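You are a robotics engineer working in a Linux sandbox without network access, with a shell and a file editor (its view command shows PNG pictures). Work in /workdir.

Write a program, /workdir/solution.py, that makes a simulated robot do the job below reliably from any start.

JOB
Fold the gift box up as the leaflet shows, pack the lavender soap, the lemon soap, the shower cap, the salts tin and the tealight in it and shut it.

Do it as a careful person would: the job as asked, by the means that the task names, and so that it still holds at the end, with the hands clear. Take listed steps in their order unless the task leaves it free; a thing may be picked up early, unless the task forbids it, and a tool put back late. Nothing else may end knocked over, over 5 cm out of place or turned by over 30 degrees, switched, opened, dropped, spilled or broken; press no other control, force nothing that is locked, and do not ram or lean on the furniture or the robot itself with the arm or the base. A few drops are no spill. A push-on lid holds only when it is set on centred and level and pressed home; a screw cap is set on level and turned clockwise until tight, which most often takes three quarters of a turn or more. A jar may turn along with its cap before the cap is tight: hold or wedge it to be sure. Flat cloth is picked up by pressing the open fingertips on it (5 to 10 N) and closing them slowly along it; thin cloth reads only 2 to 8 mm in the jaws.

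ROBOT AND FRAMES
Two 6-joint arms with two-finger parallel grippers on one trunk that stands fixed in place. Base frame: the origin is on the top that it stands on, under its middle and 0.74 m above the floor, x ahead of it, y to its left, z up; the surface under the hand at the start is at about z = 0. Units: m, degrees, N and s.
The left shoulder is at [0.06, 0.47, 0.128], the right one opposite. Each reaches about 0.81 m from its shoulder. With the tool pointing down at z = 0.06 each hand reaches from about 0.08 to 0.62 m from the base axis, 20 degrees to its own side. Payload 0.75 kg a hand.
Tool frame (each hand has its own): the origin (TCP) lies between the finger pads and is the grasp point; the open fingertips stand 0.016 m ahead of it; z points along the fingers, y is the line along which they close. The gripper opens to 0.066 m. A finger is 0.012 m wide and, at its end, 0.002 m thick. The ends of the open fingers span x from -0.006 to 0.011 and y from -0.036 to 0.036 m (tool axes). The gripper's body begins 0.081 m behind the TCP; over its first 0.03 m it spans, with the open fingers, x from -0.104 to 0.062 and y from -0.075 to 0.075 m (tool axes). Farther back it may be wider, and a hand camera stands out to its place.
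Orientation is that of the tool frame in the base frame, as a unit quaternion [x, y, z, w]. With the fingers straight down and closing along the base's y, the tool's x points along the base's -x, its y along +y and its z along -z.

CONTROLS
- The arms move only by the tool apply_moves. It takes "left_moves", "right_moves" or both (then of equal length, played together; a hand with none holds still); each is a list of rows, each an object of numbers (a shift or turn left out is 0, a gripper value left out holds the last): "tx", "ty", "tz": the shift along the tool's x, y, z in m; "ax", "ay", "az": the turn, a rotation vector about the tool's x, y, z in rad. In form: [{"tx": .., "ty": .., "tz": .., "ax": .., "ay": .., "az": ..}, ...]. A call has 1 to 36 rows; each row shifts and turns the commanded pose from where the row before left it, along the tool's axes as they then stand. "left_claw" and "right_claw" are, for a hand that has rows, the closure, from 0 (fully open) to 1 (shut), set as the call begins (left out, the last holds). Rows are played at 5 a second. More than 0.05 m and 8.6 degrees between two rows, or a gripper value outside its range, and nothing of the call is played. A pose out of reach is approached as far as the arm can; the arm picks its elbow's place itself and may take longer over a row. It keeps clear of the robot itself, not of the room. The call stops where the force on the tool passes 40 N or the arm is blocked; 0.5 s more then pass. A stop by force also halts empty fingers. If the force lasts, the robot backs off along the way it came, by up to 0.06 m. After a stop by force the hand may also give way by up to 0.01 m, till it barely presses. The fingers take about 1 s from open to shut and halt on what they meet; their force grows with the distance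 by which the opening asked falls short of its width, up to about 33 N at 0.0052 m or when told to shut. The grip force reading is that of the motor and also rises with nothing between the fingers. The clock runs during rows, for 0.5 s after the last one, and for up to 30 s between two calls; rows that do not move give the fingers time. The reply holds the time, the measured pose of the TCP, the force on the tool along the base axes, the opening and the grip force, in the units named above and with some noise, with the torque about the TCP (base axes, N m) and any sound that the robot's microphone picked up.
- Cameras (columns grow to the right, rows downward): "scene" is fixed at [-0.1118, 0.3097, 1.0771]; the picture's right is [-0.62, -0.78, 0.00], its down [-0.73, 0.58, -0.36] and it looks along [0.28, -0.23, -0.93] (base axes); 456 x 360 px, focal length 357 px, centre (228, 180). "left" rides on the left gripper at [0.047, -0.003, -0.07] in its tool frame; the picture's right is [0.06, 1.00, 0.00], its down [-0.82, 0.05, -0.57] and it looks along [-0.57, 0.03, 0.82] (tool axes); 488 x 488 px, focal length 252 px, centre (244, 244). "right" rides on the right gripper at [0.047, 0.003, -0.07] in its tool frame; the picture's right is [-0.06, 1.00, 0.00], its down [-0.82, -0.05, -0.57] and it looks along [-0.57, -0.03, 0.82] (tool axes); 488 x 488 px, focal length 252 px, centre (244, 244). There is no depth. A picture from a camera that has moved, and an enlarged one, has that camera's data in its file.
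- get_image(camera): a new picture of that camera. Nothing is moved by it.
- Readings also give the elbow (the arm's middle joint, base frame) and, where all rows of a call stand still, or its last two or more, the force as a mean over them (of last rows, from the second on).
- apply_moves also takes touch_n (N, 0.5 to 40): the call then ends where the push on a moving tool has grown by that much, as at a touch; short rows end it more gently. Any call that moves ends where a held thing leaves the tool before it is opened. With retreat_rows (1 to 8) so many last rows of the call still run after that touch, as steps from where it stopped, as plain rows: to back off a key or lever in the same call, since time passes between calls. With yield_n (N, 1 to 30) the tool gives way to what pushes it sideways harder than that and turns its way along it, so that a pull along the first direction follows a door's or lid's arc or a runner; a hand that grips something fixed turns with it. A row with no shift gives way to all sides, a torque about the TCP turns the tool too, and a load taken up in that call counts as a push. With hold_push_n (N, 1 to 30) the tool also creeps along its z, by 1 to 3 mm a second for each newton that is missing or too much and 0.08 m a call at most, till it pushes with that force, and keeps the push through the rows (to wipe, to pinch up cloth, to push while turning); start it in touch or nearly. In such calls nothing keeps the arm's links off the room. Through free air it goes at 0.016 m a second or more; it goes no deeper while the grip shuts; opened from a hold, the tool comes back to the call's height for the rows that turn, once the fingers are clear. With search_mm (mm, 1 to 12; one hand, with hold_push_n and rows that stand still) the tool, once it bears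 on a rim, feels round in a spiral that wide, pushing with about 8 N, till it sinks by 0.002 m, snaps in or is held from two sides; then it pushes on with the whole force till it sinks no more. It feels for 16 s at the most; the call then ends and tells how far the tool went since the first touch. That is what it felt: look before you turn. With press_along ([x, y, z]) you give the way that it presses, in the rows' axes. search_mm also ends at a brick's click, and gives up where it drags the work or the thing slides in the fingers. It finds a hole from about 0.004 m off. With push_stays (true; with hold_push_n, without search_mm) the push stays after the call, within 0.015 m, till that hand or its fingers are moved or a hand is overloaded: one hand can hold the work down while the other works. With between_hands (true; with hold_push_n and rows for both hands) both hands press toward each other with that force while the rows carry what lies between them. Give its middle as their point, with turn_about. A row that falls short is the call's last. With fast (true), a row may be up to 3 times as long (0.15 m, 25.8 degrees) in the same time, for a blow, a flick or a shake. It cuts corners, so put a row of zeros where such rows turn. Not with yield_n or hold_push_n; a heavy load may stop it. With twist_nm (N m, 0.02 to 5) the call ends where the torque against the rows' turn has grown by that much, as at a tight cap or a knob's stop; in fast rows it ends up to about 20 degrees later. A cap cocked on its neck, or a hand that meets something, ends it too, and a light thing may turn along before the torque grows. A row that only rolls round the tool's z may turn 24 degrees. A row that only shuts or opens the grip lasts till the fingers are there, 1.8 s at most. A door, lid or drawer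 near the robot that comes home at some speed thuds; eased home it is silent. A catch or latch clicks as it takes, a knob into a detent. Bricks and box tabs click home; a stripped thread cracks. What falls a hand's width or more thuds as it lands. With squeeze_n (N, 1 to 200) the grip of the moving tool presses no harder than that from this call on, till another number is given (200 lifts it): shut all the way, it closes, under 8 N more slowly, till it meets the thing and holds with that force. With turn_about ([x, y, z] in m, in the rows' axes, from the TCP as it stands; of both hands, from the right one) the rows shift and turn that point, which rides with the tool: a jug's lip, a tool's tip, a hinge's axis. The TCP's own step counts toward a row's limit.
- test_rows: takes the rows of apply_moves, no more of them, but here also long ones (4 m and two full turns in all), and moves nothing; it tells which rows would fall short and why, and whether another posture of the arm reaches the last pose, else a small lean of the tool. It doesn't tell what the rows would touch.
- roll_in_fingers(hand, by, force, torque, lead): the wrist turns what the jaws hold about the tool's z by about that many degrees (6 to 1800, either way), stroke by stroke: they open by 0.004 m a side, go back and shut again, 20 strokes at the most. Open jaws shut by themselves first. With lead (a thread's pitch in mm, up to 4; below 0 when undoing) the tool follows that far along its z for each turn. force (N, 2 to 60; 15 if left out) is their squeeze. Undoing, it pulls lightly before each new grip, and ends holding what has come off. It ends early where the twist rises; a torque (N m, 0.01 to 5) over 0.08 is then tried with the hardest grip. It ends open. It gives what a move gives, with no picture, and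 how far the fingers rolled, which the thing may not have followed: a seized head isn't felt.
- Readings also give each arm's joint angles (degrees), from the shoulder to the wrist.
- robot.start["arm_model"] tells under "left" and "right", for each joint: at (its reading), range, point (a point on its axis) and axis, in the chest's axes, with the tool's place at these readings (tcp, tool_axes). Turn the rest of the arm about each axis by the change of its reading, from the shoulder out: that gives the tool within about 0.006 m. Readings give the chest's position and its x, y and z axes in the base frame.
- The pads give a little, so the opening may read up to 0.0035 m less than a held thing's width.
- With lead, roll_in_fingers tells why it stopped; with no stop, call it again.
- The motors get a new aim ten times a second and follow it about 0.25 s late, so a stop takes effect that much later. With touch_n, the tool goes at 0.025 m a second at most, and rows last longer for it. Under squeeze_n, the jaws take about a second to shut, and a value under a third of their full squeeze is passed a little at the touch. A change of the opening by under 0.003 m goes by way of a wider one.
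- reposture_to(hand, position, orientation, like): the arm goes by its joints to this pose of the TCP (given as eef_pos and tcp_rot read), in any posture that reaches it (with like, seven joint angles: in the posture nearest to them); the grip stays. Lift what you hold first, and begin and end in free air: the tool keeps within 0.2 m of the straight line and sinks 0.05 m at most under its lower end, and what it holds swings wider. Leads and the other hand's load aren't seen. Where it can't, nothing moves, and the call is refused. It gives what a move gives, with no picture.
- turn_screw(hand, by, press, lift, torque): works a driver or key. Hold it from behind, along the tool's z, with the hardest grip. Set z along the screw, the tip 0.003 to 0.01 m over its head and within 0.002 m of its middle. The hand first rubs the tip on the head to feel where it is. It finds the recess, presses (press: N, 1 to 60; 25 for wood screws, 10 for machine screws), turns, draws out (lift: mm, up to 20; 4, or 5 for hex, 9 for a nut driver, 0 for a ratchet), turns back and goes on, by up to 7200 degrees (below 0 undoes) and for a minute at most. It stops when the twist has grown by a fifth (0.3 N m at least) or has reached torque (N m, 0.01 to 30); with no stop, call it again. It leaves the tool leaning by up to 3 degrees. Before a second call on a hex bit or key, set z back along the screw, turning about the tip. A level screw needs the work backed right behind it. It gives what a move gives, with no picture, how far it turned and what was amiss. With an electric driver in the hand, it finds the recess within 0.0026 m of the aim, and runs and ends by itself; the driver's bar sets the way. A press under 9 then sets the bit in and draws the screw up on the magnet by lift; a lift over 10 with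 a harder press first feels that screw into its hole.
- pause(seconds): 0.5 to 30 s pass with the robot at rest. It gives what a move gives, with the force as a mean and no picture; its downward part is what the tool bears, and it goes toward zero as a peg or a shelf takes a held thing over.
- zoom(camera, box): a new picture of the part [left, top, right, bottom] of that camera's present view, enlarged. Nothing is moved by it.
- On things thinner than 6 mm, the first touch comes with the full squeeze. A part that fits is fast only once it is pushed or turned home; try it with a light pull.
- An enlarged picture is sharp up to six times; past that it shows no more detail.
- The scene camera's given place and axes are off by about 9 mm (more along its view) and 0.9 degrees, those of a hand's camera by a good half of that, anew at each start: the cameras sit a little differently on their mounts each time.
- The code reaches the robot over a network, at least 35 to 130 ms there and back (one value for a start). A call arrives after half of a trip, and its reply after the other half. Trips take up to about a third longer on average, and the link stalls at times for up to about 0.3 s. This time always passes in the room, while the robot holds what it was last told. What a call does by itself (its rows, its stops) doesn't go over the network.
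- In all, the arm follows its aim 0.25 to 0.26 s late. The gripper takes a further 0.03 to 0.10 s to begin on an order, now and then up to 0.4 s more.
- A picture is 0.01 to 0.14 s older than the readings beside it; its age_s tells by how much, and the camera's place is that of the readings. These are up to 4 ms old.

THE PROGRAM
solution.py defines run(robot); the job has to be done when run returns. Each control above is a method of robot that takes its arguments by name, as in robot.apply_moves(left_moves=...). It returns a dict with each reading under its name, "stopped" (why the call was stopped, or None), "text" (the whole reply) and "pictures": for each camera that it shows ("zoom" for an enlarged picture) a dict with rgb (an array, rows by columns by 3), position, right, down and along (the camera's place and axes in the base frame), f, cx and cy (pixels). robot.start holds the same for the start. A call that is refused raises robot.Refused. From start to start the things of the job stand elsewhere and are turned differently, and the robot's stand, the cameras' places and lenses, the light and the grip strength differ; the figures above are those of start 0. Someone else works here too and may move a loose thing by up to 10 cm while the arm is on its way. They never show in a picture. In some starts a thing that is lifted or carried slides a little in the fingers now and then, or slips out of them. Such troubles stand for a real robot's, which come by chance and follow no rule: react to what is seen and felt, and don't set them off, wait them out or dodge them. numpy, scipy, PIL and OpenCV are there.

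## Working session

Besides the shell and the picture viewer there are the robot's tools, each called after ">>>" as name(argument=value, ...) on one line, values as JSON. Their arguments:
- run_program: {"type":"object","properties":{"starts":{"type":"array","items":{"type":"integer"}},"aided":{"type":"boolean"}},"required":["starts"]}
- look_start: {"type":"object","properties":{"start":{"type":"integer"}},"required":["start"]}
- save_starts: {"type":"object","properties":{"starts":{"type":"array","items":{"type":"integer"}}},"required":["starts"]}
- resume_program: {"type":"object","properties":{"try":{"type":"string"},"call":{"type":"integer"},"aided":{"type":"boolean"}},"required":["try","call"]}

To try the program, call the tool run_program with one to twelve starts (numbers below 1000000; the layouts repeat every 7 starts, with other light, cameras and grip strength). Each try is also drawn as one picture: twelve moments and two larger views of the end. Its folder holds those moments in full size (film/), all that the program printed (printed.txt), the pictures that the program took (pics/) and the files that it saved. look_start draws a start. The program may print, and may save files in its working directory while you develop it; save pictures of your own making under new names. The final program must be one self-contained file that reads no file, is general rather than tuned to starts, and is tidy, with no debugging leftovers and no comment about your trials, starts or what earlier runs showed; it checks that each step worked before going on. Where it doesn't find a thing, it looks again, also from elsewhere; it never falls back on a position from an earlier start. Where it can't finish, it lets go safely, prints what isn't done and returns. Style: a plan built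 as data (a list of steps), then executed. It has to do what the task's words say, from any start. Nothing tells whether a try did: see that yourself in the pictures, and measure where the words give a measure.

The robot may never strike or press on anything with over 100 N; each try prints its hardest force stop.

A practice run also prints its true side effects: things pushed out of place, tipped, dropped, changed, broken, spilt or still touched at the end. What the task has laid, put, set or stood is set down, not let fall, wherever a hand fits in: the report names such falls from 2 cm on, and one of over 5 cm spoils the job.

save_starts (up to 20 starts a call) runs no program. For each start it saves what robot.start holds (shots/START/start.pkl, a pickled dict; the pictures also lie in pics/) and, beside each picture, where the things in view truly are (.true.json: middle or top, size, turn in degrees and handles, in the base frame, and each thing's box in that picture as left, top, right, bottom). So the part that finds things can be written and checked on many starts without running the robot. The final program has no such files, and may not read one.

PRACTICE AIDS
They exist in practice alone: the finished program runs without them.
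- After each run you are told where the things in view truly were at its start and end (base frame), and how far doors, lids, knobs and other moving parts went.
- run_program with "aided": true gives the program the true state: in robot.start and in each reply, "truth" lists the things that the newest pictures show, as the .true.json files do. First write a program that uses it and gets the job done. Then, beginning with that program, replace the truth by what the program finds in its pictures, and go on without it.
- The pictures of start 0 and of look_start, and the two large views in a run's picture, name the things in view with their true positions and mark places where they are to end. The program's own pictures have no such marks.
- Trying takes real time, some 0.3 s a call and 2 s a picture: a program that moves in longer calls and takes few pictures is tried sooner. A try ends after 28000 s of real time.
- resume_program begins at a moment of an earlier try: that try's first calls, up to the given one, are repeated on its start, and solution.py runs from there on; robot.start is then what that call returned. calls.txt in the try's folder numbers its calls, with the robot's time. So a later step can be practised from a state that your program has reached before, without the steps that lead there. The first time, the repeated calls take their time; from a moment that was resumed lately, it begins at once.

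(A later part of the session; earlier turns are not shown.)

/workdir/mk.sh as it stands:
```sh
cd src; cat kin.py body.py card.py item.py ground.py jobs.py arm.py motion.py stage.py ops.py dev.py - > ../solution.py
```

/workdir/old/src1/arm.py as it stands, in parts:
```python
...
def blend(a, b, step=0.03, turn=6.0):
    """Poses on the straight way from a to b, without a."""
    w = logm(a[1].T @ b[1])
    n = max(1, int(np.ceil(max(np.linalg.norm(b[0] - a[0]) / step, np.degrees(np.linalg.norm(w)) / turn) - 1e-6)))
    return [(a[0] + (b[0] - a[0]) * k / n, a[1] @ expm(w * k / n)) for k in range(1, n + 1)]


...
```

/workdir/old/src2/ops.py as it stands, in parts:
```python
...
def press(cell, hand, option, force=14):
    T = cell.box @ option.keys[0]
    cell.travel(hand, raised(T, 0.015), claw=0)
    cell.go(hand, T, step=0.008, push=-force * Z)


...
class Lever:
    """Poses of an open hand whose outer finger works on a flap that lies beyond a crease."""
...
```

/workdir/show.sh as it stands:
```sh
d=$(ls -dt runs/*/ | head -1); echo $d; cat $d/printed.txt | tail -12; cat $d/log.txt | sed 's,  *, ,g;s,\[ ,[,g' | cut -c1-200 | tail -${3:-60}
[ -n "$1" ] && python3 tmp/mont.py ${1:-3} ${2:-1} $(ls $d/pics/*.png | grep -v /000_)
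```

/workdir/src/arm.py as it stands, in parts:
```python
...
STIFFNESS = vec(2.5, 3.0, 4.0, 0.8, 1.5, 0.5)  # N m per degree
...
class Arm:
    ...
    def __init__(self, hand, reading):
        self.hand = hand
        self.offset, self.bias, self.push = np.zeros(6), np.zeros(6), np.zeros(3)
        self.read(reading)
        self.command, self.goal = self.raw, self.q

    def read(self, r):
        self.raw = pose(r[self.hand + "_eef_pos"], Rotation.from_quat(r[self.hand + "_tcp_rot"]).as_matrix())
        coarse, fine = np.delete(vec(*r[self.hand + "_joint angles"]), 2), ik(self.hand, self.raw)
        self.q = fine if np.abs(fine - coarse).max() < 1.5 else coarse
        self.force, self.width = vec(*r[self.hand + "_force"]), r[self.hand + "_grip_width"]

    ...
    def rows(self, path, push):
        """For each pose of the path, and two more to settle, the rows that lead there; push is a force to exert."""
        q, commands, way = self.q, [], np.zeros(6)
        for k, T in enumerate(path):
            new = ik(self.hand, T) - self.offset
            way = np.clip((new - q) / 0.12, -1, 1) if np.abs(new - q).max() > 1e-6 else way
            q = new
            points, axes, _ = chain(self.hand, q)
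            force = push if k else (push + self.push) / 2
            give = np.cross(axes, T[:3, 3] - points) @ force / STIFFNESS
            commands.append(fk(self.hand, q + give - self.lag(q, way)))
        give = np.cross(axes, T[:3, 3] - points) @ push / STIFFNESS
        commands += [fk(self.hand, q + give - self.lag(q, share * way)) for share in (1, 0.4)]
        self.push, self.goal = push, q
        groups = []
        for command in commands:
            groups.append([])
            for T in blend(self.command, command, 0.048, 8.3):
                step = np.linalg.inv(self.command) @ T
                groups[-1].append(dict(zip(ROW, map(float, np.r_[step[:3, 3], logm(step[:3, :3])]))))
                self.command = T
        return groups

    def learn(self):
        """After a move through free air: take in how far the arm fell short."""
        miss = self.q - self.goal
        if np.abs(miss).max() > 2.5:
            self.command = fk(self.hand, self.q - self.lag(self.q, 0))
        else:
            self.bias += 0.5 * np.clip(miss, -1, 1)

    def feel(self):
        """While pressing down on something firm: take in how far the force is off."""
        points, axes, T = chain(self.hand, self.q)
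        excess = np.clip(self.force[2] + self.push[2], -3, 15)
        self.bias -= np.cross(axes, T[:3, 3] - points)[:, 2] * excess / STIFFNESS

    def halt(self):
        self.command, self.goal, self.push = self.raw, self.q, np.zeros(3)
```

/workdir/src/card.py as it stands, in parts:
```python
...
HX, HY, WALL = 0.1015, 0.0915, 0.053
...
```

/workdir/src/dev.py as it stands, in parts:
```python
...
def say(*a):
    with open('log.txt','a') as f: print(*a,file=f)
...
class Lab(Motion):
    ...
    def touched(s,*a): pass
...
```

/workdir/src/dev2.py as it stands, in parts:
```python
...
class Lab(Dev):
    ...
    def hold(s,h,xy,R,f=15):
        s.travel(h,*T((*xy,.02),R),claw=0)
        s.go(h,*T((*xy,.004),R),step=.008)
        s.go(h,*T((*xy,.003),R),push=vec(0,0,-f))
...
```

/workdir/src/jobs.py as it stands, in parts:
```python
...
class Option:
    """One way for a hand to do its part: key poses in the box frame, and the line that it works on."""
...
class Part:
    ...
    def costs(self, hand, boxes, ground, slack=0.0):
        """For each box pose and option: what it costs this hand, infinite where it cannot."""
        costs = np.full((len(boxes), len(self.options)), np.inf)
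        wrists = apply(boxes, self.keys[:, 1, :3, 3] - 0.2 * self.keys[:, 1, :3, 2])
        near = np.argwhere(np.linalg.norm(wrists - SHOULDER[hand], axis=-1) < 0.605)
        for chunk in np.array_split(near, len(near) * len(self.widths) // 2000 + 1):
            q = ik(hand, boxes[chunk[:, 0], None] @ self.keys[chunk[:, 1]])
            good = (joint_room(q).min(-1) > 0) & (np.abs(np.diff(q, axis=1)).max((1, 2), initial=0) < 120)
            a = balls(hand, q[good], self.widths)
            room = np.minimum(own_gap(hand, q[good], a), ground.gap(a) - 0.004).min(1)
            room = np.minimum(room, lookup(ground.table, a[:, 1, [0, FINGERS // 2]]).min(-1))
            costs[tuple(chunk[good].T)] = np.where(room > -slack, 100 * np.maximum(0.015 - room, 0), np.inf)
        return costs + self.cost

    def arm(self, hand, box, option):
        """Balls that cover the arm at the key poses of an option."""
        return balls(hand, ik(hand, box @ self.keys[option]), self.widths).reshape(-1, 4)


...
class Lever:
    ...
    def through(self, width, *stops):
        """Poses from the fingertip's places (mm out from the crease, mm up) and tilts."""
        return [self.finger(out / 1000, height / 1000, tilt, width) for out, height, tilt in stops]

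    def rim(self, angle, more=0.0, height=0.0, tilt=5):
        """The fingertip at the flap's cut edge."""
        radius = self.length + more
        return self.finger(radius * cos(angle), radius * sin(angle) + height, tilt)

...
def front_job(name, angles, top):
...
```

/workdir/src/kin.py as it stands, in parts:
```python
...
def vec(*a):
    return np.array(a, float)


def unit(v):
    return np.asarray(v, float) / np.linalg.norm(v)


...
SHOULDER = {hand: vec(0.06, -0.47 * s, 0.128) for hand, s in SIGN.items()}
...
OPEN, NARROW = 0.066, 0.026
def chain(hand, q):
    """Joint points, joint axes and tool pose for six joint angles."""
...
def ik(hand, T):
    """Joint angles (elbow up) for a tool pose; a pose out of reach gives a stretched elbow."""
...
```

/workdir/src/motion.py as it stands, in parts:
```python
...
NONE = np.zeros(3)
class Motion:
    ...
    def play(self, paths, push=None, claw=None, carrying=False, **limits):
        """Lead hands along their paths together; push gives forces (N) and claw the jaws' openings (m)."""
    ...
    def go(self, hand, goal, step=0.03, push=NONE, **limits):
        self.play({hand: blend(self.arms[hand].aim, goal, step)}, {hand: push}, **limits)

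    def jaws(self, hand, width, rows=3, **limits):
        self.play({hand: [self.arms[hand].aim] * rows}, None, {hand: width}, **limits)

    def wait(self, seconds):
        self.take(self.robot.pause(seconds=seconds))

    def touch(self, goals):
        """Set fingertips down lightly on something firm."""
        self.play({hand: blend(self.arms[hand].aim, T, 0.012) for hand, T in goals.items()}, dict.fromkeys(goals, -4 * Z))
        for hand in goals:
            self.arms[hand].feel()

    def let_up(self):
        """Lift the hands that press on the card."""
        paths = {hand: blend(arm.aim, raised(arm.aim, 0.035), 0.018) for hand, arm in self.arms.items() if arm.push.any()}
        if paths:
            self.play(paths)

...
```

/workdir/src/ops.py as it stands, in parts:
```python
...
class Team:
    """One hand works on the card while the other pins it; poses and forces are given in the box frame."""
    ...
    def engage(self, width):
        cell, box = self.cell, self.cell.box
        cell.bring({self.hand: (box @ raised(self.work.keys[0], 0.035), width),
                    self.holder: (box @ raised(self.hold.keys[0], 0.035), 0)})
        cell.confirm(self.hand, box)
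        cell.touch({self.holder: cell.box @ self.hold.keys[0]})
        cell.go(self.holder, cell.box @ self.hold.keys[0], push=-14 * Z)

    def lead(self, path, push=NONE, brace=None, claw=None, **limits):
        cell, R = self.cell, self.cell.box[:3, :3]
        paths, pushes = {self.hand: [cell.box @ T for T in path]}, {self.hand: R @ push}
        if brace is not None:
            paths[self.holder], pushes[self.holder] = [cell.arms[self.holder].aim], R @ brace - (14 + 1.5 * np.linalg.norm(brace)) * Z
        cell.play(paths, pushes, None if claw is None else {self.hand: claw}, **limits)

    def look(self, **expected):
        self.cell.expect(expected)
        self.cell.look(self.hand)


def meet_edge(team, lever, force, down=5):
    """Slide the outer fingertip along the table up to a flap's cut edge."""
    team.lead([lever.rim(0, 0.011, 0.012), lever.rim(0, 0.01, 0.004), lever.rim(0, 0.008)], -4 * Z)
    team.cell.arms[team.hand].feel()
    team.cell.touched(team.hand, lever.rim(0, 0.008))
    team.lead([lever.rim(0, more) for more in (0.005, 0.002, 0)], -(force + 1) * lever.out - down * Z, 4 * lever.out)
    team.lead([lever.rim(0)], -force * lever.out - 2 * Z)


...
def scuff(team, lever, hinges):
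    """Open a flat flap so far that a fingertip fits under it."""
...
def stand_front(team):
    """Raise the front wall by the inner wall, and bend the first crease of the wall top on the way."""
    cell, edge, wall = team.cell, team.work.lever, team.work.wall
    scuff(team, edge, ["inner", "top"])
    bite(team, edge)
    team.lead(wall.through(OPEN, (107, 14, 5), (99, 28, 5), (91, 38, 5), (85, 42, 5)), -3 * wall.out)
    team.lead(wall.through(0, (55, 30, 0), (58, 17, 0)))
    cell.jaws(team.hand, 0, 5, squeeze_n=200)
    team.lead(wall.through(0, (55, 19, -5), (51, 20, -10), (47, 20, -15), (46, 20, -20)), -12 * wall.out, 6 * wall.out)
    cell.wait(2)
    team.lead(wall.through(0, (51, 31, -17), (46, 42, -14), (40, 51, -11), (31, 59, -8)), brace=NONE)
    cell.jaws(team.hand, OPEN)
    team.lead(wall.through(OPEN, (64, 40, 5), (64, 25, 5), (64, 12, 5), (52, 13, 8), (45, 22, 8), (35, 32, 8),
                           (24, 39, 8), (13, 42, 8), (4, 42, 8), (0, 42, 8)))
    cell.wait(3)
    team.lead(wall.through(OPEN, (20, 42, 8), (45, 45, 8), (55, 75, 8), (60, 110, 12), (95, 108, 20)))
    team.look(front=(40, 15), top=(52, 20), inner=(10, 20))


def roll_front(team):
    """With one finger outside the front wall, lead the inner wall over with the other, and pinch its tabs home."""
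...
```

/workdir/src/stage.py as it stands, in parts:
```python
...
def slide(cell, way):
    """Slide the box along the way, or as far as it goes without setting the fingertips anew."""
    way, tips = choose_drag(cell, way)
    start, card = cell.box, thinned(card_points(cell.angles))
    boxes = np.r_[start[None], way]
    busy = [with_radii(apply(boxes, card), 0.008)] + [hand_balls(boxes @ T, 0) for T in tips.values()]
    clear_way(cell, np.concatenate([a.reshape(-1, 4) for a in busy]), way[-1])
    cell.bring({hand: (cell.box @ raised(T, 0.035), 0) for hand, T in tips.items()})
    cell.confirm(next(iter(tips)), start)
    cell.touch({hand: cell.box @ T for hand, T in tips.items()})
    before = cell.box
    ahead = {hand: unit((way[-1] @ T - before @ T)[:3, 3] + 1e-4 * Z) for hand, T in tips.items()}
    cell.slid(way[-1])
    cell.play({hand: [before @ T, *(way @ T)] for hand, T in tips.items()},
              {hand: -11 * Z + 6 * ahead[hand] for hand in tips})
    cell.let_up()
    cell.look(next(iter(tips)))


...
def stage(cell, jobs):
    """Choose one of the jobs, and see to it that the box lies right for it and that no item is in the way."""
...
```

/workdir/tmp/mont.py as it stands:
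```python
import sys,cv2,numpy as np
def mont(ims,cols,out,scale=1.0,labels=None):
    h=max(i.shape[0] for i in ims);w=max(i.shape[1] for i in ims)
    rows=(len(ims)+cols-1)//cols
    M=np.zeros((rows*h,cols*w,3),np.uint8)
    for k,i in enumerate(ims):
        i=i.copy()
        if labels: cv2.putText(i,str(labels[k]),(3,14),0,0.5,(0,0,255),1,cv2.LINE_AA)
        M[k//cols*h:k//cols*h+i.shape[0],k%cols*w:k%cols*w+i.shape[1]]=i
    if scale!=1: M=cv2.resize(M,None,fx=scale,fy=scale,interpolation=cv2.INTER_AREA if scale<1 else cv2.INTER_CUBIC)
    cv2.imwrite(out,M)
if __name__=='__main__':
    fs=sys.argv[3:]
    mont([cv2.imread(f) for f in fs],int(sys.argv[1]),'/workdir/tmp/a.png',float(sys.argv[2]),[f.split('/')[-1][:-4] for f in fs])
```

```bash
cd /workdir; cat > tmp/fitk.py <<'EOF'
import os; os.environ['OPENBLAS_NUM_THREADS']='1'
exec(open('/workdir/src/kin.py').read()); exec(open('/workdir/src/arm.py').read())
import pickle,glob
np.set_printoptions(precision=2,suppress=True,linewidth=160)
D=[];seen=set()
for f in sorted(glob.glob('runs/0[56]*/st*.pkl')):
    d=pickle.load(open(f,'rb'))
    for h,a in d['arms'].items():
        if 'goal' not in a: continue
        key=(h,)+tuple(np.round(a['q'],3))+tuple(np.round(a['command'][:3,3],4))
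        if key in seen or np.allclose(a['command'],a['raw']): continue
        seen.add(key); D.append((h,ik(h,a['command']),a['q'],a['force'],a['push'],a['goal'],a['bias']))
print(len(D))
A=[];b=[];L=[]
for h,c,q,F,push,goal,bias in D:
    P,ax,T=chain(h,q); J=np.c_[np.cross(ax,T[:3,3]-P),ax]
    masses=((0.8,0.2*P[1]+0.8*P[2]),(0.8,(P[2]+P[3])/2),(0.9,P[3]+T[:3,:3]@vec(-0.02,0,0.09)))
    g=np.array([sum(ax[j]@np.cross(cc-P[j],-9.8*m*Z) for m,cc in masses[(0 if j<2 else 1 if j<3 else 2):]) for j in range(6)])
    Ji=np.linalg.inv(J)[:3]
    A.append(np.c_[Ji*(q-c),(Ji*g)[:,1:5],Ji[:,1:3]]); b.append(F); L.append((np.abs(q-c).max(),push[2]))
A=np.array(A);b=np.array(b);L=np.array(L)
for name,m in (('all',L[:,0]<9),('push',(L[:,1]<-2)&(L[:,0]<9)),('free',(L[:,1]==0)&(L[:,0]<9))):
    x=np.linalg.lstsq(A[m].reshape(-1,A.shape[2]),b[m].ravel(),rcond=None)[0]
    print(name,m.sum(),x,'res',(A[m]@x-b[m]).std(0),'sd',b[m].std(0))
for h,c,q,F,push,goal,bias in [d for d in D if d[4][2]<-10][::9]: print(h[0],q.round(0),(c-q),F,push)
EOF
python3 tmp/fitk.py; grep -B3 -A12 'top.: 93.6' runs/039_start4/log.txt | sed 's,  *, ,g;s,\[ ,[,g' | cut -c1-150 | head -8;  grep -B9 'top.: 93.6' runs/039_start4/log.txt | sed 's,  *, ,g;s,\[ ,[,g' | cut -c1-150
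```

```text
1308
all 1308 [ 1.33  0.43  0.14 -0.53 -1.21 -0.65 -0.45 -0.8  -1.15  0.07  0.88  1.23] res [2.49 3.33 7.64] sd [3.34 3.6  8.83]
push 505 [ 2.36  0.58  0.22 -0.59 -1.23 -0.16 -1.11 -2.81 -3.28 -5.5   1.9   5.43] res [2.39 3.35 6.24] sd [4.13 4.68 7.86]
free 768 [ 0.86  0.12 -0.02  0.03 -0.16 -0.54 -0.02 -0.1  -1.43 -0.35  0.26  0.39] res [1.94 2.37 2.13] sd [2.5  2.43 2.07]
l [ 80.  59.  35.  -9.  71. -62.] [-0.08  2.42  1.45  0.88 -0.11 -0.24] [-1.4  7.  15.6] [ -0.  -0. -12.]
r [ 41.  11. 128.  57.  26.  85.] [ 0.24  1.45  0.47 -0.83 -0.32  0.7 ] [-0.9 -3.1 13.8] [ -0.  -0. -12.]
r [  76.   51.   50.   -1.   79. -101.] [ 0.37  1.4   0.57  1.2   0.14 -0.09] [ 3.4  1.7 10.9] [  0.   0. -12.]
l [57. 31. 86.  0. 64. 52.] [ 0.17  3.39  0.96 -0.22 -1.38  0.13] [-1.6  4.3 19. ] [ -0.  -0. -12.]
l [58. 31. 86. -0. 64. 52.] [ 0.13  3.34  1.08 -0.05 -1.25  0.01] [ 0.7  1.4 15.5] [  0.   0. -12.]
r [ 70.  40.  69.  -0.  70. 161.] [ 0.14  1.26  0.28  0.64  0.4  -0.13] [ 0.   1.4 12.7] [  0.   0. -12.]
r [  68.   59.   41.   12.   48. -114.] [-0.01  0.81  0.86  0.26  0.62  0.05] [4.2 8.9 9.8] [ -0.  -0. -12.]
r [  68.   59.   41.   12.   48. -114.] [ 0.03  1.37  0.38 -0.13  0.55  0.46] [-1.4 -2.4  7.5] [  0.   0. -13.]
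r [  68.   58.   41.   12.   48. -114.] [0.99 2.41 0.76 0.64 0.97 0.56] [ 4.4 -0.1 13.2] [ -3.98   0.41 -17.  ]
r [  68.   59.   40.   11.   49. -114.] [1.1  2.92 1.67 1.13 0.35 0.01] [  1.7 -10.   19.7] [ -3.98   0.41 -17.  ]
r [  68.   59.   41.   12.   48. -114.] [ 0.97  2.12  1.13  0.98  1.14 -0.04] [ 8.   8.5 15.5] [ -3.98   0.41 -17.  ]
r [  68.   59.   40.   12.   49. -114.] [-0.11  1.81  1.72  0.5  -0.33 -0.17] [ 0.8 -2.  19.4] [  0.   0. -13.]
r [  68.   59.   40.   12.   48. -114.] [1.11 2.42 1.14 0.89 1.22 0.16] [ 3.9 -3.5 15.6] [ -3.98   0.41 -17.  ]
r [  68.   60.   39.   12.   50. -114.] [-0.    1.97  1.71  0.31 -0.46 -0.1 ] [-2.7 -6.4 16.6] [  0.   0. -13.]
r [  68.   59.   40.   12.   49. -114.] [-0.09  1.4   0.87  0.33  0.28  0.18] [-1.9 -4.   9.8] [  0.   0. -13.]
r [  68.   59.   40.   12.   49. -114.] [1.02 3.33 1.28 0.81 0.81 0.14] [ 2.9 -4.  21.4] [ -3.98   0.41 -17.  ]
r [  68.   59.   40.   12.   49. -114.] [-0.07  1.21  1.23  0.26  0.29  0.05] [ 1.5  5.  12.2] [  0.   0. -13.]
r [  68.   59.   40.   12.   49. -114.] [ 1.    2.1   1.7   0.97  0.59 -0.04] [ 1.7 -8.  16.4] [ -3.98   0.41 -17.  ]
r [  68.   59.   40.   12.   49. -114.] [1.09 2.56 1.78 0.71 0.39 0.28] [ 2.4 -5.4 20.7] [ -3.98   0.41 -17.  ]
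r [  68.   59.   40.   12.   49. -114.] [ 1.06  2.85  2.08  0.87  0.14 -0.06] [ 4.3 -1.1 24.7] [ -3.98   0.41 -17.  ]
r [  68.   59.   40.   12.   49. -114.] [-0.05  1.43  1.37  0.1  -0.16  0.01] [-1.9 -4.1 14.2] [  0.   0. -13.]
r [70. 57. 44. 11. 46. 68.] [1.11 3.46 2.17 0.4  0.96 0.02] [ 6.7  4.6 26.9] [ -3.98   0.41 -20.  ]
r [70. 56. 46. 11. 46. 68.] [ 1.03  3.31  0.57  0.35  1.55 -0.01] [ 4.7  2.3 18.5] [ -3.98   0.41 -20.  ]
r [70. 57. 44. 11. 47. 68.] [0.99 3.9  1.62 0.48 0.24 0.11] [ -0.4 -13.9  26.7] [ -3.98   0.4  -20.  ]
r [70. 57. 45. 11. 46. 68.] [ 0.86  2.79  1.79  0.78  0.94 -0.32] [ 3.8  1.1 18.8] [ -3.98   0.4  -20.  ]
r [70. 57. 45. 11. 46. 68.] [ 1.05  2.82  1.32  0.67  1.35 -0.08] [ 5.6  3.3 16.3] [ -3.98   0.41 -20.  ]
r [70. 57. 44. 11. 47. 68.] [-0.04  2.25  1.32  0.14  0.09 -0.11] [-1.3 -3.5 17.7] [  0.   0. -14.]
r [ 66.  13. 113.   9.  37. 153.] [-0.09  1.13  0.51  0.92  0.47 -0.8 ] [ 0.7  0.7 11.2] [  0.   0. -14.]
r [ 77.  20. 101.  -0.  59.  81.] [-0.12  1.23  0.46  0.67  0.14 -0.42] [-0.2 -1.3 13.6] [  0.   0. -14.]
r [ 78.  20. 101.  -1.  59.  81.] [-0.24  1.31  0.33  0.87  0.17 -0.74] [-0.3  1.9 12.4] [  0.   0. -14.]
r [ 90.  10. 123. -51.  34.  90.] [ 0.18  0.77  0.42  2.07 -0.55 -1.05] [ 0.5  1.3 10.7] [ -0.  -0. -12.]
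l [ 76.  44.  62.  -0.  75. 151.] [-0.08  1.31  0.76  0.8  -0.44 -0.15] [-2.3  2.2 19.4] [ -0.  -0. -12.]
l [ 82.  57.  44. -22.  52. 126.] [-0.91  3.7   1.09  1.68  1.22 -0.63] [-3.7 -2.9 29.9] [  3.96  -0.56 -20.  ]
l [ 82.  57.  44. -22.  51. 126.] [ 0.12  2.38  0.53  1.75  1.03 -0.23] [ 0.7 -3.1 19.7] [  0.   0. -14.]
l [63. 47. 63. 27. 45. 36.] [ 1.01  3.55  1.45 -0.4   1.21 -0.06] [ 5.  -4.2 27.9] [ -3.95   0.6  -20.  ]
l [63. 47. 63. 27. 45. 37.] [ 0.21  2.33  0.96 -0.06  0.69 -0.17] [ 1.1 -2.  21. ] [  0.   0. -14.]
l [ 80.  37.  78. -11.  51. 120.] [ 0.36  1.4   0.44  1.35  0.05 -0.35] [ 0.4  3.1 20.3] [ -0.  -0. -12.]
r [ 61.   9. 122.  -1.  49.  67.] [-0.04 -0.44  0.17  0.82 -0.2  -0.71] [0.  2.6 7.1] [  0.    -5.99 -10.7 ]
l [69. 51. 48. -0. 81. 57.] [ 0.58  3.09  0.31  1.01 -0.29  0.17] [ 0.4  3.6 32. ] [ -0.64  -3.95 -20.  ]
l [69. 52. 48. -0. 82. 57.] [ 0.11  1.76  0.72  0.65 -0.35  0.22] [ 0.5 -2.4 22.2] [  0.   0. -14.]
 * 87 right [0.269 -0.161] -7.6 0 {'inner': 23.5, 'top': 55.0, 'front': 5.6}
88 r t161 err [1. -1.7 2.1] F [-3. -21. 2.] w 2.3 
88 l t161 err [-0.2 0.9 1.8] F [-2. 13. 24.] w 0.0 
 * 89 right [0.269 -0.161] -7.6 0 {'inner': 8.6, 'top': 93.6, 'front': 10.8}
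 * 91 right [0.269 -0.161] -7.6 0 {'inner': 7.9, 'top': 94.0}
92 r t166 err [1.7 -4.5 -0.2] F [1. -4. -0.] w 2.1 
92 l t166 err [0.1 1. 2.3] F [-3. 5. 18.] w 0.0 
 * 93 right [0.27 -0.161] -7.6 3 {'inner': 5.2, 'top': 49.9, 'back': 2.9, 'front': 41.9, 'front ear+': 79.3, 'front ear-': 78.9, 'side+': 83.4, 'side-
82 r t153 err [2.1 -0.2 1. ] F [-1. -6. -2.] w 66.2 
82 l t153 err [-0.4 0.6 1.9] F [-2. 3. 24.] w 0.0 
83 r t155 err [1.5 -0.9 1.3] F [1. -8. 2.] w 66.2 
 * 84 right [0.269 -0.161] -7.6 0 {'inner': 20.3, 'top': 37.4}
85 r t156 err [1.3 -2.7 0.4] F [1. -4. 2.] w 66.2 
86 r t159 err [0.4 1.1 0.3] F [-0. -1. -0.] w 2.7 
 * 87 right [0.269 -0.161] -7.6 0 {'inner': 23.5, 'top': 55.0, 'front': 5.6}
88 r t161 err [1. -1.7 2.1] F [-3. -21. 2.] w 2.3 
88 l t161 err [-0.2 0.9 1.8] F [-2. 13. 24.] w 0.0 
 * 89 right [0.269 -0.161] -7.6 0 {'inner': 8.6, 'top': 93.6, 'front': 10.8}
```

```bash
cd /workdir; python3 - <<'EOF'
s=open('src/arm.py').read()
a=s.index('    def feel(self)'); b=s.index('    def halt(self)')
s=s[:a]+s[b:]
s=s.replace('''        self.read(reading)
''','''        self.firmness = 1.0
        self.read(reading)
''')
s=s.replace('''        q, commands, way = self.q, [], np.zeros(6)
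''','''        q, commands, way = self.q, [], np.zeros(6)
        self.push, before, push = push, self.push, push * (1, 1, self.firmness)
''').replace("force = push if k else (push + self.push) / 2","force = push if k else (push + before * (1, 1, self.firmness)) / 2").replace("self.push, self.goal = push, q","self.goal = q")
s=s.replace('''        miss = self.q - self.goal
''','''        miss, self.firmness = self.q - self.goal, 1.0
''')
open('src/arm.py','w').write(s)
s=open('src/motion.py').read()
a=s.index('    def touch(self'); b=s.index('    def let_up(self)')
s=s[:a]+'''    def press(self, goals):
        """Set fingertips down on something firm, and take in how hard they come to press."""
        self.play({hand: blend(self.arms[hand].aim, T, 0.012) for hand, T in goals.items()}, dict.fromkeys(goals, -3 * Z))
        self.play({hand: [T] for hand, T in goals.items()}, dict.fromkeys(goals, -12 * Z))
        for hand in goals:
            self.arms[hand].firmness *= np.clip(15 / max(self.arms[hand].force[2], 1), 0.7, 1.25)

'''+s[b:]
open('src/motion.py','w').write(s)
s=open('src/stage.py').read()
s=s.replace("cell.touch(","cell.press(").replace("-11 * Z + 6 * ahead","-12 * Z + 6 * ahead")
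open('src/stage.py','w').write(s)
s=open('src/ops.py').read()
s=s.replace('''        cell.touch({self.holder: cell.box @ self.hold.keys[0]})
        cell.go(self.holder, cell.box @ self.hold.keys[0], push=-14 * Z)
''','''        cell.press({self.holder: cell.box @ self.hold.keys[0]})
''').replace('''    team.cell.arms[team.hand].feel()
''','')
s=s.replace("(55, 19, -5), (51, 20, -10), (47, 20, -15), (46, 20, -20)), -12 * wall.out, 6 * wall.out)","(56, 18, -5), (53, 19, -10), (51, 19, -15), (50, 19, -20)), -11 * wall.out, 4 * wall.out)")
open('src/ops.py','w').write(s)
EOF
cat > tmp/e.py <<'EOF'
def run(robot):
    c=Lab(robot,('068_start4',212)); c.look('right'); c.arms['left'].firmness=.7
    R=np.linalg.inv(c.box)@c.arms['right'].aim; x=min((0,.022,-.022),key=lambda x:abs(x-R[0,3])); roll=-np.sign(R[1,1])
    wall=Lever((x,-HY),-Y,0,roll); team=Team(c,'right',Option([],wall=wall),None); c.verbose='right'; cell=c
    team.lead(wall.through(0, (56, 18, -5), (53, 19, -10), (51, 19, -15), (50, 19, -20)), -11 * wall.out, 4 * wall.out)
    cell.wait(2)
    team.lead(wall.through(0, (51, 31, -17), (46, 42, -14), (40, 51, -11), (31, 59, -8)), brace=NONE)
    cell.jaws(team.hand, OPEN)
    team.lead(wall.through(OPEN, (64, 40, 5), (64, 25, 5), (64, 12, 5), (52, 13, 8), (45, 22, 8), (35, 32, 8),
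                           (24, 39, 8), (13, 42, 8), (4, 42, 8), (0, 42, 8)))
    cell.wait(3)
    team.lead(wall.through(OPEN, (20, 42, 8), (45, 45, 8), (55, 75, 8), (60, 110, 12), (95, 108, 20)))
    roll_front(team); c.look()
EOF
sh mk.sh < tmp/e.py; python3 tmp/fake.py
```

```text
ok sim 63 cpu 2.2
```

>>> resume_program(try="068_start4", call=212, aided=true)

```text
start 4: the program ran to its end; ended at 490 s after 47 calls; force stops 1, the hardest at 44 N; side effects: none; picture: runs/069_start4/film.png
truly, at the start (base frame, m): gift box middle [0.229, -0.203, 0.002], turned -8.0 degrees; lavender soap middle [0.191, 0.353, 0.01], turned 120.0 degrees; gift box inside top [0.229, -0.201, 0.003], turned -8.0 degrees; lemon soap middle [0.132, 0.243, 0.01], turned -162.0 degrees; shower cap middle [0.236, 0.468, 0.009], turned -178.0 degrees; salts tin middle [0.221, 0.24, 0.01], turned 62.0 degrees; tealight middle [0.394, 0.271, 0.009], turned 116.0 degrees; gift box right front ear middle [0.339, -0.337, 0.002], turned to -0.0 degrees (shut 90.0, open 0.0); gift box inner wall middle [0.204, -0.379, 0.002], turned to -0.0 degrees (shut 90.0, open 0.0); gift box wall top middle [0.208, -0.35, 0.002], turned to -0.0 degrees (shut 90.0, open 0.0); gift box front wall middle [0.212, -0.32, 0.002], turned to -0.0 degrees (shut 90.0, open 0.0); gift box right side middle [0.355, -0.221, 0.002], turned to 0.0 degrees (shut 90.0, open 0.0); gift box left front ear middle [0.085, -0.301, 0.002], turned to -0.0 degrees (shut 90.0, open 0.0); gift box right back ear middle [0.372, -0.105, 0.002], turned to 0.0 degrees (shut 90.0, open 0.0)
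truly, at the end (base frame, m): gift box middle [0.249, -0.109, 0.002], turned -8.0 degrees; lavender soap middle [0.191, 0.353, 0.01], turned 120.0 degrees; gift box inside top [0.249, -0.108, 0.003], turned -8.0 degrees; lemon soap middle [0.132, 0.243, 0.01], turned -162.0 degrees; shower cap middle [0.236, 0.468, 0.009], turned -178.0 degrees; salts tin middle [-0.014, 0.249, 0.01], turned 13.0 degrees; tealight middle [0.394, 0.271, 0.009], turned 116.0 degrees; gift box back wall middle [0.266, 0.008, 0.002], turned to -0.0 degrees (shut 90.0, open 0.0); gift box right back ear middle [0.335, -0.032, 0.029], turned to 87.8 degrees (shut 90.0, open 0.0); gift box right front ear middle [0.308, -0.209, 0.029], turned to 86.8 degrees (shut 90.0, open 0.0); gift box left back ear middle [0.19, -0.01, 0.029], turned to 87.5 degrees (shut 90.0, open 0.0); gift box front wall middle [0.232, -0.226, 0.002], turned to -0.0 degrees (shut 90.0, open 0.0); gift box wall top middle [0.227, -0.256, 0.003], turned to 16.3 degrees (shut 90.0, open 0.0); gift box right side middle [0.351, -0.125, 0.028], turned to 87.7 degrees (shut 90.0, open 0.0); gift box inner wall middle [0.223, -0.283, 0.013], turned to 5.2 degrees (shut 90.0, open 0.0); gift box left front ear middle [0.163, -0.188, 0.029], turned to 85.6 degrees (shut 90.0, open 0.0)
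truly, parts that move: gift box right front ear turns from 90 (shut) to 0 (open) degrees: -0 at the start, -0 to 87.2 on the way, 86.8 at the end; gift box inner wall turns from 90 (shut) to 0 (open) degrees: -0 at the start, -0 to 16.9 on the way, 5.2 at the end; gift box wall top turns from 90 (shut) to 0 (open) degrees: -0 at the start, -0 to 33.6 on the way, 16.3 at the end; gift box front wall turns from 90 (shut) to 0 (open) degrees: -0 at the start, -0.6 to 10.6 on the way, -0 at the end; gift box right side turns from 90 (shut) to 0 (open) degrees: 0 at the start, 0 to 87.8 on the way, 87.7 at the end; gift box left front ear turns from 90 (shut) to 0 (open) degrees: -0 at the start, -0 to 86.2 on the way, 85.6 at the end; gift box right back ear turns from 90 (shut) to 0 (open) degrees: 0 at the start, 0 to 87.8 on the way, 87.8 at the end; gift box left back ear turns from 90 (shut) to 0 (open) degrees: 87.5 at the start, 87.5 to 87.5 on the way, 87.5 at the end
```

```bash
cd /workdir; sh show.sh "" 1 100 | sed 's/stopped in.*//'
```

```text
runs/069_start4/
 * 213 right [0.232 -0.163] -9.1 1 {'inner': 8.3, 'back': 1.0, 'top': 22.5, 'front': 4.0}
214 r t424 err [1.3 -1.9 1.6] F [-2. -2. -0.] w 38.5 
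214 l t424 err [-2.5 0. 2.4] F [2. -4. 1.] w 0.1 
 * 215 right [0.24 -0.137] -9.1 0 {'inner': 14.2, 'top': 32.4, 'back': 0.0, 'front': 3.3}
217 r t429 err [0.3 -13.8 -4.4] F [0. -3. -2.] w 38.2 
217 l t429 err [2. 5.1 4.1] F [2. -4. 2.] w 0.1 
 * 218 right [0.245 -0.118] -9.1 4 {'inner': 12.1, 'top': 31.8, 'back': 4.1, 'front': 10.6}
219 r t431 err [0.5 -11.1 -3.2] F [0. -0. -0.] w 65.7 
 * 220 right [0.245 -0.118] -9.1 0 {'back': -0.1, 'inner': 5.2, 'top': 16.3, 'front': -0.6}
221 r t434 err [0.3 -12.7 -6.8] F [-1. -2. 0.] w 65.7 
 * 222 right [0.245 -0.118] -9.1 0 {}
224 r t440 err [0.7 -9.7 -2.9] F [2. 1. 1.] w 65.7 
 * 225 right [0.245 -0.118] -9.1 0 {}
226 r t443 err [1. -13.2 -1.4] F [1. 0. 0.] w 44.7 
 * 227 right [0.245 -0.118] -9.1 0 {}
228 r t445 err [0.9 -12.7 -4.5] F [-0. -1. -0.] w 44.7 
228 l t445 err [1.8 3.5 7.2] F [-2. 4. -2.] w 0.1 
 * 229 right [0.245 -0.118] -9.1 0 {}
230 r t447 err [1.6 -14.3 -6.7] F [-1. -0. -1.] w 44.7 
 * 231 right [0.245 -0.118] -9.1 0 {}
232 r t450 err [1. -13.9 -5.3] F [-1. -1. -0.] w 39.7 
 * 233 right [0.245 -0.118] -9.1 0 {}
234 r t451 err [1.7 -14.8 -5.6] F [-1. -5. 0.] w 35.1 
 * 235 right [0.245 -0.118] -9.1 0 {}
236 r t454 err [0.7 -15. -4. ] F [-2. -3. 7.] w 29.3 
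 * 237 right [0.245 -0.118] -9.1 0 {'front': 0.0}
238 r t455 err [3.4 -10.7 -2.6] F [1. 3. -1.] w 18.2 
 * 239 right [0.245 -0.118] -9.1 0 {}
240 r t457 err [-0.1 -13.6 -4.9] F [1. 4. 1.] w 0.0 
 * 241 right [0.245 -0.119] -9.1 0 {}
242 r t462 err [0.4 -15.8 -4.7] F [-1. -1. -1.] w 0.0 
 * 243 right [0.245 -0.12 ] -9.1 0 {}
244 r t466 err [1. -15.6 -5. ] F [1. 3. 2.] w 0.0 
 * 245 right [0.245 -0.12 ] -9.1 0 {}
246 r t471 err [0.8 -14.3 -4.9] F [1. 1. 0.] w 0.0 
 * 247 right [0.246 -0.119] -9.1 0 {}
248 r t476 err [1.3 -14.2 -4.9] F [1. 2. 3.] w 0.0 
 * 249 right [0.246 -0.119] -8.7 0 {}
250 r t481 err [1.3 -14.3 -4.8] F [1. 2. 2.] w 0.0 
 * 251 right [0.247 -0.118] -8.7 0 {}
252 r t486 err [0.8 -15.3 -4.8] F [1. 1. 2.] w 0.0 
 * 253 right [0.247 -0.118] -8.7 0 {}
254 r t487 err [0.9 -12.8 -4.5] F [-1. -2. -1.] w 25.9 
 * 255 right [0.249 -0.109] -8.5 0 {}
256 r t489 err [0.6 -10.3 -4.9] F [1. 3. -1.] w 25.9 
 * 257 right [0.249 -0.109] -8.5 0 {}
 * 258 right [0.249 -0.109] -8.5 0 {}
 * 259 scene [0.249 -0.109] -8.5 0 {}
```

```bash
cd /workdir; cat > tmp/e.py <<'EOF'
def run(robot):
    c=Lab(robot,('067_start4',125)); c.look('left'); c.look()
    for a in c.arms.values(): a.firmness=1.
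    name,team=stage(c,{'front':front_job('front',c.angles,90)}); say('===== front')
    scuff(team, team.work.lever, ["inner", "top"]); c.verbose=team.hand
    stand_front(team); roll_front(team); c.look()
EOF
sh mk.sh < tmp/e.py; python3 tmp/fake.py
```

```text
ok sim 117 cpu 5.4
```

>>> resume_program(try="067_start4", call=125, aided=true)

```text
start 4: the program crashed; ended at 361 s after 30 calls; force stops 1, the hardest at 48 N; side effects: none; picture: runs/070_start4/film.png
truly, at the start (base frame, m): gift box middle [0.229, -0.203, 0.002], turned -8.0 degrees; lavender soap middle [0.191, 0.353, 0.01], turned 120.0 degrees; gift box inside top [0.229, -0.201, 0.003], turned -8.0 degrees; lemon soap middle [0.132, 0.243, 0.01], turned -162.0 degrees; shower cap middle [0.236, 0.468, 0.009], turned -178.0 degrees; salts tin middle [0.221, 0.24, 0.01], turned 62.0 degrees; tealight middle [0.394, 0.271, 0.009], turned 116.0 degrees; gift box right front ear middle [0.339, -0.337, 0.002], turned to -0.0 degrees (shut 90.0, open 0.0); gift box inner wall middle [0.204, -0.379, 0.002], turned to -0.0 degrees (shut 90.0, open 0.0); gift box wall top middle [0.208, -0.35, 0.002], turned to -0.0 degrees (shut 90.0, open 0.0); gift box front wall middle [0.212, -0.32, 0.002], turned to -0.0 degrees (shut 90.0, open 0.0); gift box right side middle [0.355, -0.221, 0.002], turned to 0.0 degrees (shut 90.0, open 0.0); gift box left front ear middle [0.085, -0.301, 0.002], turned to -0.0 degrees (shut 90.0, open 0.0); gift box right back ear middle [0.372, -0.105, 0.002], turned to 0.0 degrees (shut 90.0, open 0.0)
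truly, at the end (base frame, m): gift box middle [0.223, -0.179, 0.002], turned -11.0 degrees; lavender soap middle [0.191, 0.353, 0.01], turned 120.0 degrees; gift box inside top [0.223, -0.177, 0.003], turned -11.0 degrees; lemon soap middle [0.132, 0.243, 0.01], turned -162.0 degrees; shower cap middle [0.236, 0.468, 0.009], turned -178.0 degrees; salts tin middle [-0.012, 0.248, 0.01], turned 15.0 degrees; tealight middle [0.394, 0.271, 0.009], turned 116.0 degrees; gift box inner wall middle [0.19, -0.353, 0.002], turned to -0.0 degrees (shut 90.0, open 0.0); gift box back wall middle [0.245, -0.063, 0.002], turned to -0.0 degrees (shut 90.0, open 0.0); gift box wall top middle [0.195, -0.325, 0.002], turned to 0.3 degrees (shut 90.0, open 0.0); gift box right back ear middle [0.311, -0.105, 0.029], turned to 87.8 degrees (shut 90.0, open 0.0); gift box front wall middle [0.201, -0.295, 0.002], turned to 0.0 degrees (shut 90.0, open 0.0); gift box left back ear middle [0.168, -0.077, 0.029], turned to 87.5 degrees (shut 90.0, open 0.0); gift box right front ear middle [0.278, -0.281, 0.029], turned to 87.2 degrees (shut 90.0, open 0.0); gift box lid middle [0.266, 0.048, 0.002], turned to -0.0 degrees (shut 90.0, open 0.0); gift box left front ear middle [0.134, -0.254, 0.029], turned to 86.0 degrees (shut 90.0, open 0.0)
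truly, parts that move: gift box right front ear turns from 90 (shut) to 0 (open) degrees: -0 at the start, -0 to 87.2 on the way, 87.2 at the end; gift box inner wall turns from 90 (shut) to 0 (open) degrees: -0 at the start, -0 to -0 on the way, -0 at the end; gift box wall top turns from 90 (shut) to 0 (open) degrees: -0 at the start, -0 to 0.3 on the way, 0.3 at the end; gift box front wall turns from 90 (shut) to 0 (open) degrees: -0 at the start, -0 to 0.1 on the way, 0 at the end; gift box right side turns from 90 (shut) to 0 (open) degrees: 0 at the start, 0 to 87.8 on the way, 87.8 at the end; gift box left front ear turns from 90 (shut) to 0 (open) degrees: -0 at the start, -0 to 86.2 on the way, 86 at the end; gift box right back ear turns from 90 (shut) to 0 (open) degrees: 0 at the start, 0 to 87.8 on the way, 87.8 at the end; gift box left back ear turns from 90 (shut) to 0 (open) degrees: 87.5 at the start, 87.5 to 87.5 on the way, 87.5 at the end
Traceback (most recent call last):
  File "solution.py", line 1306, in run
    scuff(team, team.work.lever, ["inner", "top"]); c.verbose=team.hand
    ~~~~~^^^^^^^^^^^^^^^^^^^^^^^^^^^^^^^^^^^^^^^^^
  File "solution.py", line 1136, in scuff
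    nudge(team, lever, force)
    ~~~~~^^^^^^^^^^^^^^^^^^^^
  File "solution.py", line 1120, in nudge
    meet_edge(team, lever, force)
    ~~~~~~~~~^^^^^^^^^^^^^^^^^^^^
  File "solution.py", line 1113, in meet_edge
    team.lead([lever.rim(0, more) for more in (0.005, 0.002, 0)], -(force + 1) * lever.out - down * Z, 4 * lever.out)
    ~~~~~~~~~^^^^^^^^^^^^^^^^^^^^^^^^^^^^^^^^^^^^^^^^^^^^^^^^^^^^^^^^^^^^^^^^^^^^^^^^^^^^^^^^^^^^^^^^^^^^^^^^^^^^^^^^
  File "solution.py", line 1102, in lead
    cell.play(paths, pushes, None if claw is None else {self.hand: claw}, **limits)
    ~~~~~~~~~^^^^^^^^^^^^^^^^^^^^^^^^^^^^^^^^^^^^^^^^^^^^^^^^^^^^^^^^^^^^^^^^^^^^^^
  File "solution.py", line 1264, in play
    try: Motion.play(s,paths,*a,**k)
         ~~~~~~~~~~~^^^^^^^^^^^^^^^^
  File "solution.py", line 753, in play
    raise Trouble(self.reply["stopped"])
<run_path>.Trouble: stopped in row 3 (right hand): the force on the tool passed its limit at 48 N (the readings are from after the stop); the commanded pose is now the measured one
```

```bash
cd /workdir; sh show.sh "" 1 100 | sed 's/stopped in.*/STOP/'
```

```text
runs/070_start4/
  File "solution.py", line 1113, in meet_edge
    team.lead([lever.rim(0, more) for more in (0.005, 0.002, 0)], -(force + 1) * lever.out - down * Z, 4 * lever.out)
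    ~~~~~~~~~^^^^^^^^^^^^^^^^^^^^^^^^^^^^^^^^^^^^^^^^^^^^^^^^^^^^^^^^^^^^^^^^^^^^^^^^^^^^^^^^^^^^^^^^^^^^^^^^^^^^^^^^
  File "solution.py", line 1102, in lead
    cell.play(paths, pushes, None if claw is None else {self.hand: claw}, **limits)
    ~~~~~~~~~^^^^^^^^^^^^^^^^^^^^^^^^^^^^^^^^^^^^^^^^^^^^^^^^^^^^^^^^^^^^^^^^^^^^^^
  File "solution.py", line 1264, in play
    try: Motion.play(s,paths,*a,**k)
         ~~~~~~~~~~~^^^^^^^^^^^^^^^^
  File "solution.py", line 753, in play
    raise Trouble(self.reply["stopped"])
<run_path>.Trouble: STOP
 * 126 left [0.224 -0.172] -13.9 0 {'front ear+': 87.2, 'front ear-': 86.2, 'side-': 88.6, 'back ear+': 87.8}
 * 127 scene [0.224 -0.172] -13.9 0 {}
128 r t311 err [0.3 1.4 1.3] F [1. 2. -2.] w 0.0 
129 l t315 err [1. 0.8 -1.1] F [1. -1. -1.] w 65.9 
 * 130 left [0.224 -0.173] -13.9 0 {}
 * item salts tin [0.221 0.24 0. ] 62 in box [-0.1023 0.4001 0. ]
131 l t317 err [0.4 0.1 -0.2] F [-0. -0. 1.] w 65.9 
132 l t319 err [0.6 0.9 -0.1] F [-1. -0. 2.] w 65.9 
133 l t321 err [1. 0.6 0.2] F [1. -1. 0.] w 48.6 
134 l t324 err [0.7 4.6 -4. ] F [0. -1. -2.] w 48.6 
 * 135 left [0.224 -0.173] -13.9 0 {}
 * held salts tin [0.0045 0.0021 0.019 ]
136 l t326 err [1. 2.1 -2.3] F [-0. 0. -0.] w 48.6 
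137 l t328 err [1.1 2.8 -1.3] F [1. 2. 11.] w 48.6 
138 l t330 err [1.6 -0.6 0.4] F [-0. -1. 1.] w 59.7 
139 l t332 err [0.3 -0. -0.6] F [-0. -2. -1.] w 59.7 
 * 140 left [0.224 -0.173] -13.9 0 {}
 * item salts tin [-0.012 0.248 0. ] 15 in box [-0.3304 0.3518 0. ]
141 r t336 err [0.6 0.4 0.1] F [0. -2. 0.] w 0.0 
142 l t341 err [2.2 -2.4 5.1] F [1. -1. 0.] w 0.2 
 * 143 right [0.224 -0.173] -13.9 0 {}
144 r t343 err [0.2 -2.3 -0.2] F [-1. -4. 14.] w 0.0 
144 l t343 err [-1.3 1.6 1.8] F [-1. 1. 11.] w 0.2 
145 r t344 err [0.2 -2.3 -0.3] F [-2. -8. 18.] w 0.0 
145 l t344 err [-1.3 1.6 1.9] F [-6. 6. 15.] w 0.2 
 * slide to [0.224 -0.175] -7.5
146 r t346 err [-0.9 -5.8 -0.2] F [-3. 4. 8.] w 0.0 
146 l t346 err [-1. 2. 1.7] F [7. -0. 12.] w 0.2 
147 l t348 err [-0.7 -0.5 4. ] F [1. -1. -1.] w 0.2 
147 r t348 err [1.7 0.2 0.5] F [-0. 0. -2.] w 0.0 
 * 148 right [0.222 -0.176] -11.0 0 {}
149 r t350 err [-1. -1.2 -0.4] F [2. 2. 0.] w 65.9 
150 l t355 err [0.3 -1.3 4.5] F [-2. 3. -0.] w 0.2 
 * 151 right [0.222 -0.176] -11.0 0 {}
152 l t357 err [-0.4 0.9 2.2] F [1. -1. 12.] w 0.2 
153 l t358 err [-0.2 0.5 2.2] F [-4. 6. 14.] w 0.2 
===== front
154 r t360 err [-2.1 -2.6 0.9] F [-7. -7. 18.] w 65.9 
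155 r t361 err [-1.4 -9.8 0.4] F [1. 2. 6.] w 65.9 STOP
155 l t361 err [-0.3 0.7 2.6] F [-3. 6. -1.] w 0.2 STOP
```

```bash
cd /workdir; python3 - <<'EOF'
s=open('src/arm.py').read()
s=s.replace('''    def halt(self):''','''    def ease(self):
        """While resting on the table: take off what it presses too hard."""
        points, axes, T = chain(self.hand, self.q)
        excess = np.clip(self.force[2] + self.push[2] - 3, 0, 12)
        self.bias -= np.cross(axes, T[:3, 3] - points)[:, 2] * excess / STIFFNESS

    def halt(self):''')
open('src/arm.py','w').write(s)
s=open('src/ops.py').read()
s=s.replace('''    team.cell.touched(team.hand, lever.rim(0, 0.008))
''','''    team.cell.touched(team.hand, lever.rim(0, 0.008))
    team.cell.arms[team.hand].ease()
''').replace("down=5)","down=4)")
open('src/ops.py','w').write(s)
s=open('src/stage.py').read()
s=s.replace('''    ahead = {hand: unit((way[-1] @ T - before @ T)[:3, 3] + 1e-4 * Z) for hand, T in tips.items()}
''','''    shifts = {hand: (way[-1] @ T - before @ T)[:3, 3] for hand, T in tips.items()}
    longest = max(map(np.linalg.norm, shifts.values())) + 1e-4
''').replace("{hand: -12 * Z + 6 * ahead[hand] for hand in tips}","{hand: (6 * shift - 13 * Z * max(np.linalg.norm(shift), 0.35 * longest)) / longest for hand, shift in shifts.items()}")
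open('src/stage.py','w').write(s)
s=open('src/jobs.py').read()
s=s.replace('''            costs[tuple(chunk[good].T)] = np.where(room > -slack, 100 * np.maximum(0.015 - room, 0), np.inf)
''','''            cramped = np.maximum(0.26 - np.linalg.norm(a[:, 1, 0, :2] - SHOULDER[hand][:2], axis=1), 0)
            costs[tuple(chunk[good].T)] = np.where(room > -slack, 100 * np.maximum(0.015 - room, 0) + 25 * cramped, np.inf)
''')
open('src/jobs.py','w').write(s)
EOF
sh mk.sh < tmp/e.py; python3 tmp/fake.py
```

```text
ok sim 136 cpu 7.0
```

>>> resume_program(try="067_start4", call=125, aided=true)

```text
start 4: the program ran to its end; ended at 456 s after 95 calls; force stops 0; side effects: welcome back is still touched; picture: runs/071_start4/film.png
truly, at the start (base frame, m): gift box middle [0.229, -0.203, 0.002], turned -8.0 degrees; lavender soap middle [0.191, 0.353, 0.01], turned 120.0 degrees; gift box inside top [0.229, -0.201, 0.003], turned -8.0 degrees; lemon soap middle [0.132, 0.243, 0.01], turned -162.0 degrees; shower cap middle [0.236, 0.468, 0.009], turned -178.0 degrees; salts tin middle [0.221, 0.24, 0.01], turned 62.0 degrees; tealight middle [0.394, 0.271, 0.009], turned 116.0 degrees; gift box right front ear middle [0.339, -0.337, 0.002], turned to -0.0 degrees (shut 90.0, open 0.0); gift box inner wall middle [0.204, -0.379, 0.002], turned to -0.0 degrees (shut 90.0, open 0.0); gift box wall top middle [0.208, -0.35, 0.002], turned to -0.0 degrees (shut 90.0, open 0.0); gift box front wall middle [0.212, -0.32, 0.002], turned to -0.0 degrees (shut 90.0, open 0.0); gift box right side middle [0.355, -0.221, 0.002], turned to 0.0 degrees (shut 90.0, open 0.0); gift box left front ear middle [0.085, -0.301, 0.002], turned to -0.0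 degrees (shut 90.0, open 0.0); gift box right back ear middle [0.372, -0.105, 0.002], turned to 0.0 degrees (shut 90.0, open 0.0)
truly, at the end (base frame, m): gift box middle [0.266, -0.122, 0.002], turned -14.0 degrees; lavender soap middle [0.191, 0.353, 0.01], turned 120.0 degrees; gift box inside top [0.267, -0.12, 0.003], turned -14.0 degrees; lemon soap middle [0.132, 0.243, 0.01], turned -162.0 degrees; shower cap middle [0.236, 0.468, 0.009], turned -178.0 degrees; salts tin middle [-0.01, 0.249, 0.01], turned -59.0 degrees; tealight middle [0.394, 0.271, 0.009], turned 116.0 degrees; gift box back wall middle [0.294, -0.007, 0.001], turned to 0.0 degrees (shut 90.0, open 0.0); gift box inner wall middle [0.243, -0.219, 0.059], turned to 73.7 degrees (shut 90.0, open 0.0); gift box wall top middle [0.237, -0.243, 0.047], turned to 33.9 degrees (shut 90.0, open 0.0); gift box left back ear middle [0.216, -0.017, 0.029], turned to 87.5 degrees (shut 90.0, open 0.0); gift box right back ear middle [0.358, -0.052, 0.029], turned to 87.8 degrees (shut 90.0, open 0.0); gift box lid middle [0.32, 0.103, 0.002], turned to 0.1 degrees (shut 90.0, open 0.0); gift box right side middle [0.366, -0.146, 0.028], turned to 88.1 degrees (shut 90.0, open 0.0); gift box left side middle [0.167, -0.098, 0.028], turned to 88.3 degrees (shut 90.0, open 0.0); gift box left lid wing middle [0.207, 0.134, 0.002], turned to 0.2 degrees (shut 90.0, open 0.0)
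truly, parts that move: gift box right front ear turns from 90 (shut) to 0 (open) degrees: -0 at the start, -0 to 91 on the way, 87.6 at the end; gift box inner wall turns from 90 (shut) to 0 (open) degrees: -0 at the start, -0 to 132.2 on the way, 73.7 at the end; gift box wall top turns from 90 (shut) to 0 (open) degrees: -0 at the start, -1.3 to 59.9 on the way, 33.9 at the end; gift box front wall turns from 90 (shut) to 0 (open) degrees: -0 at the start, -0.1 to 90.5 on the way, 52.1 at the end; gift box right side turns from 90 (shut) to 0 (open) degrees: 0 at the start, 0 to 88.5 on the way, 88.1 at the end; gift box left front ear turns from 90 (shut) to 0 (open) degrees: -0 at the start, -0 to 90.9 on the way, 86.3 at the end; gift box right back ear turns from 90 (shut) to 0 (open) degrees: 0 at the start, 0 to 87.8 on the way, 87.8 at the end; gift box left back ear turns from 90 (shut) to 0 (open) degrees: 87.5 at the start, 87.5 to 87.5 on the way, 87.5 at the end
```

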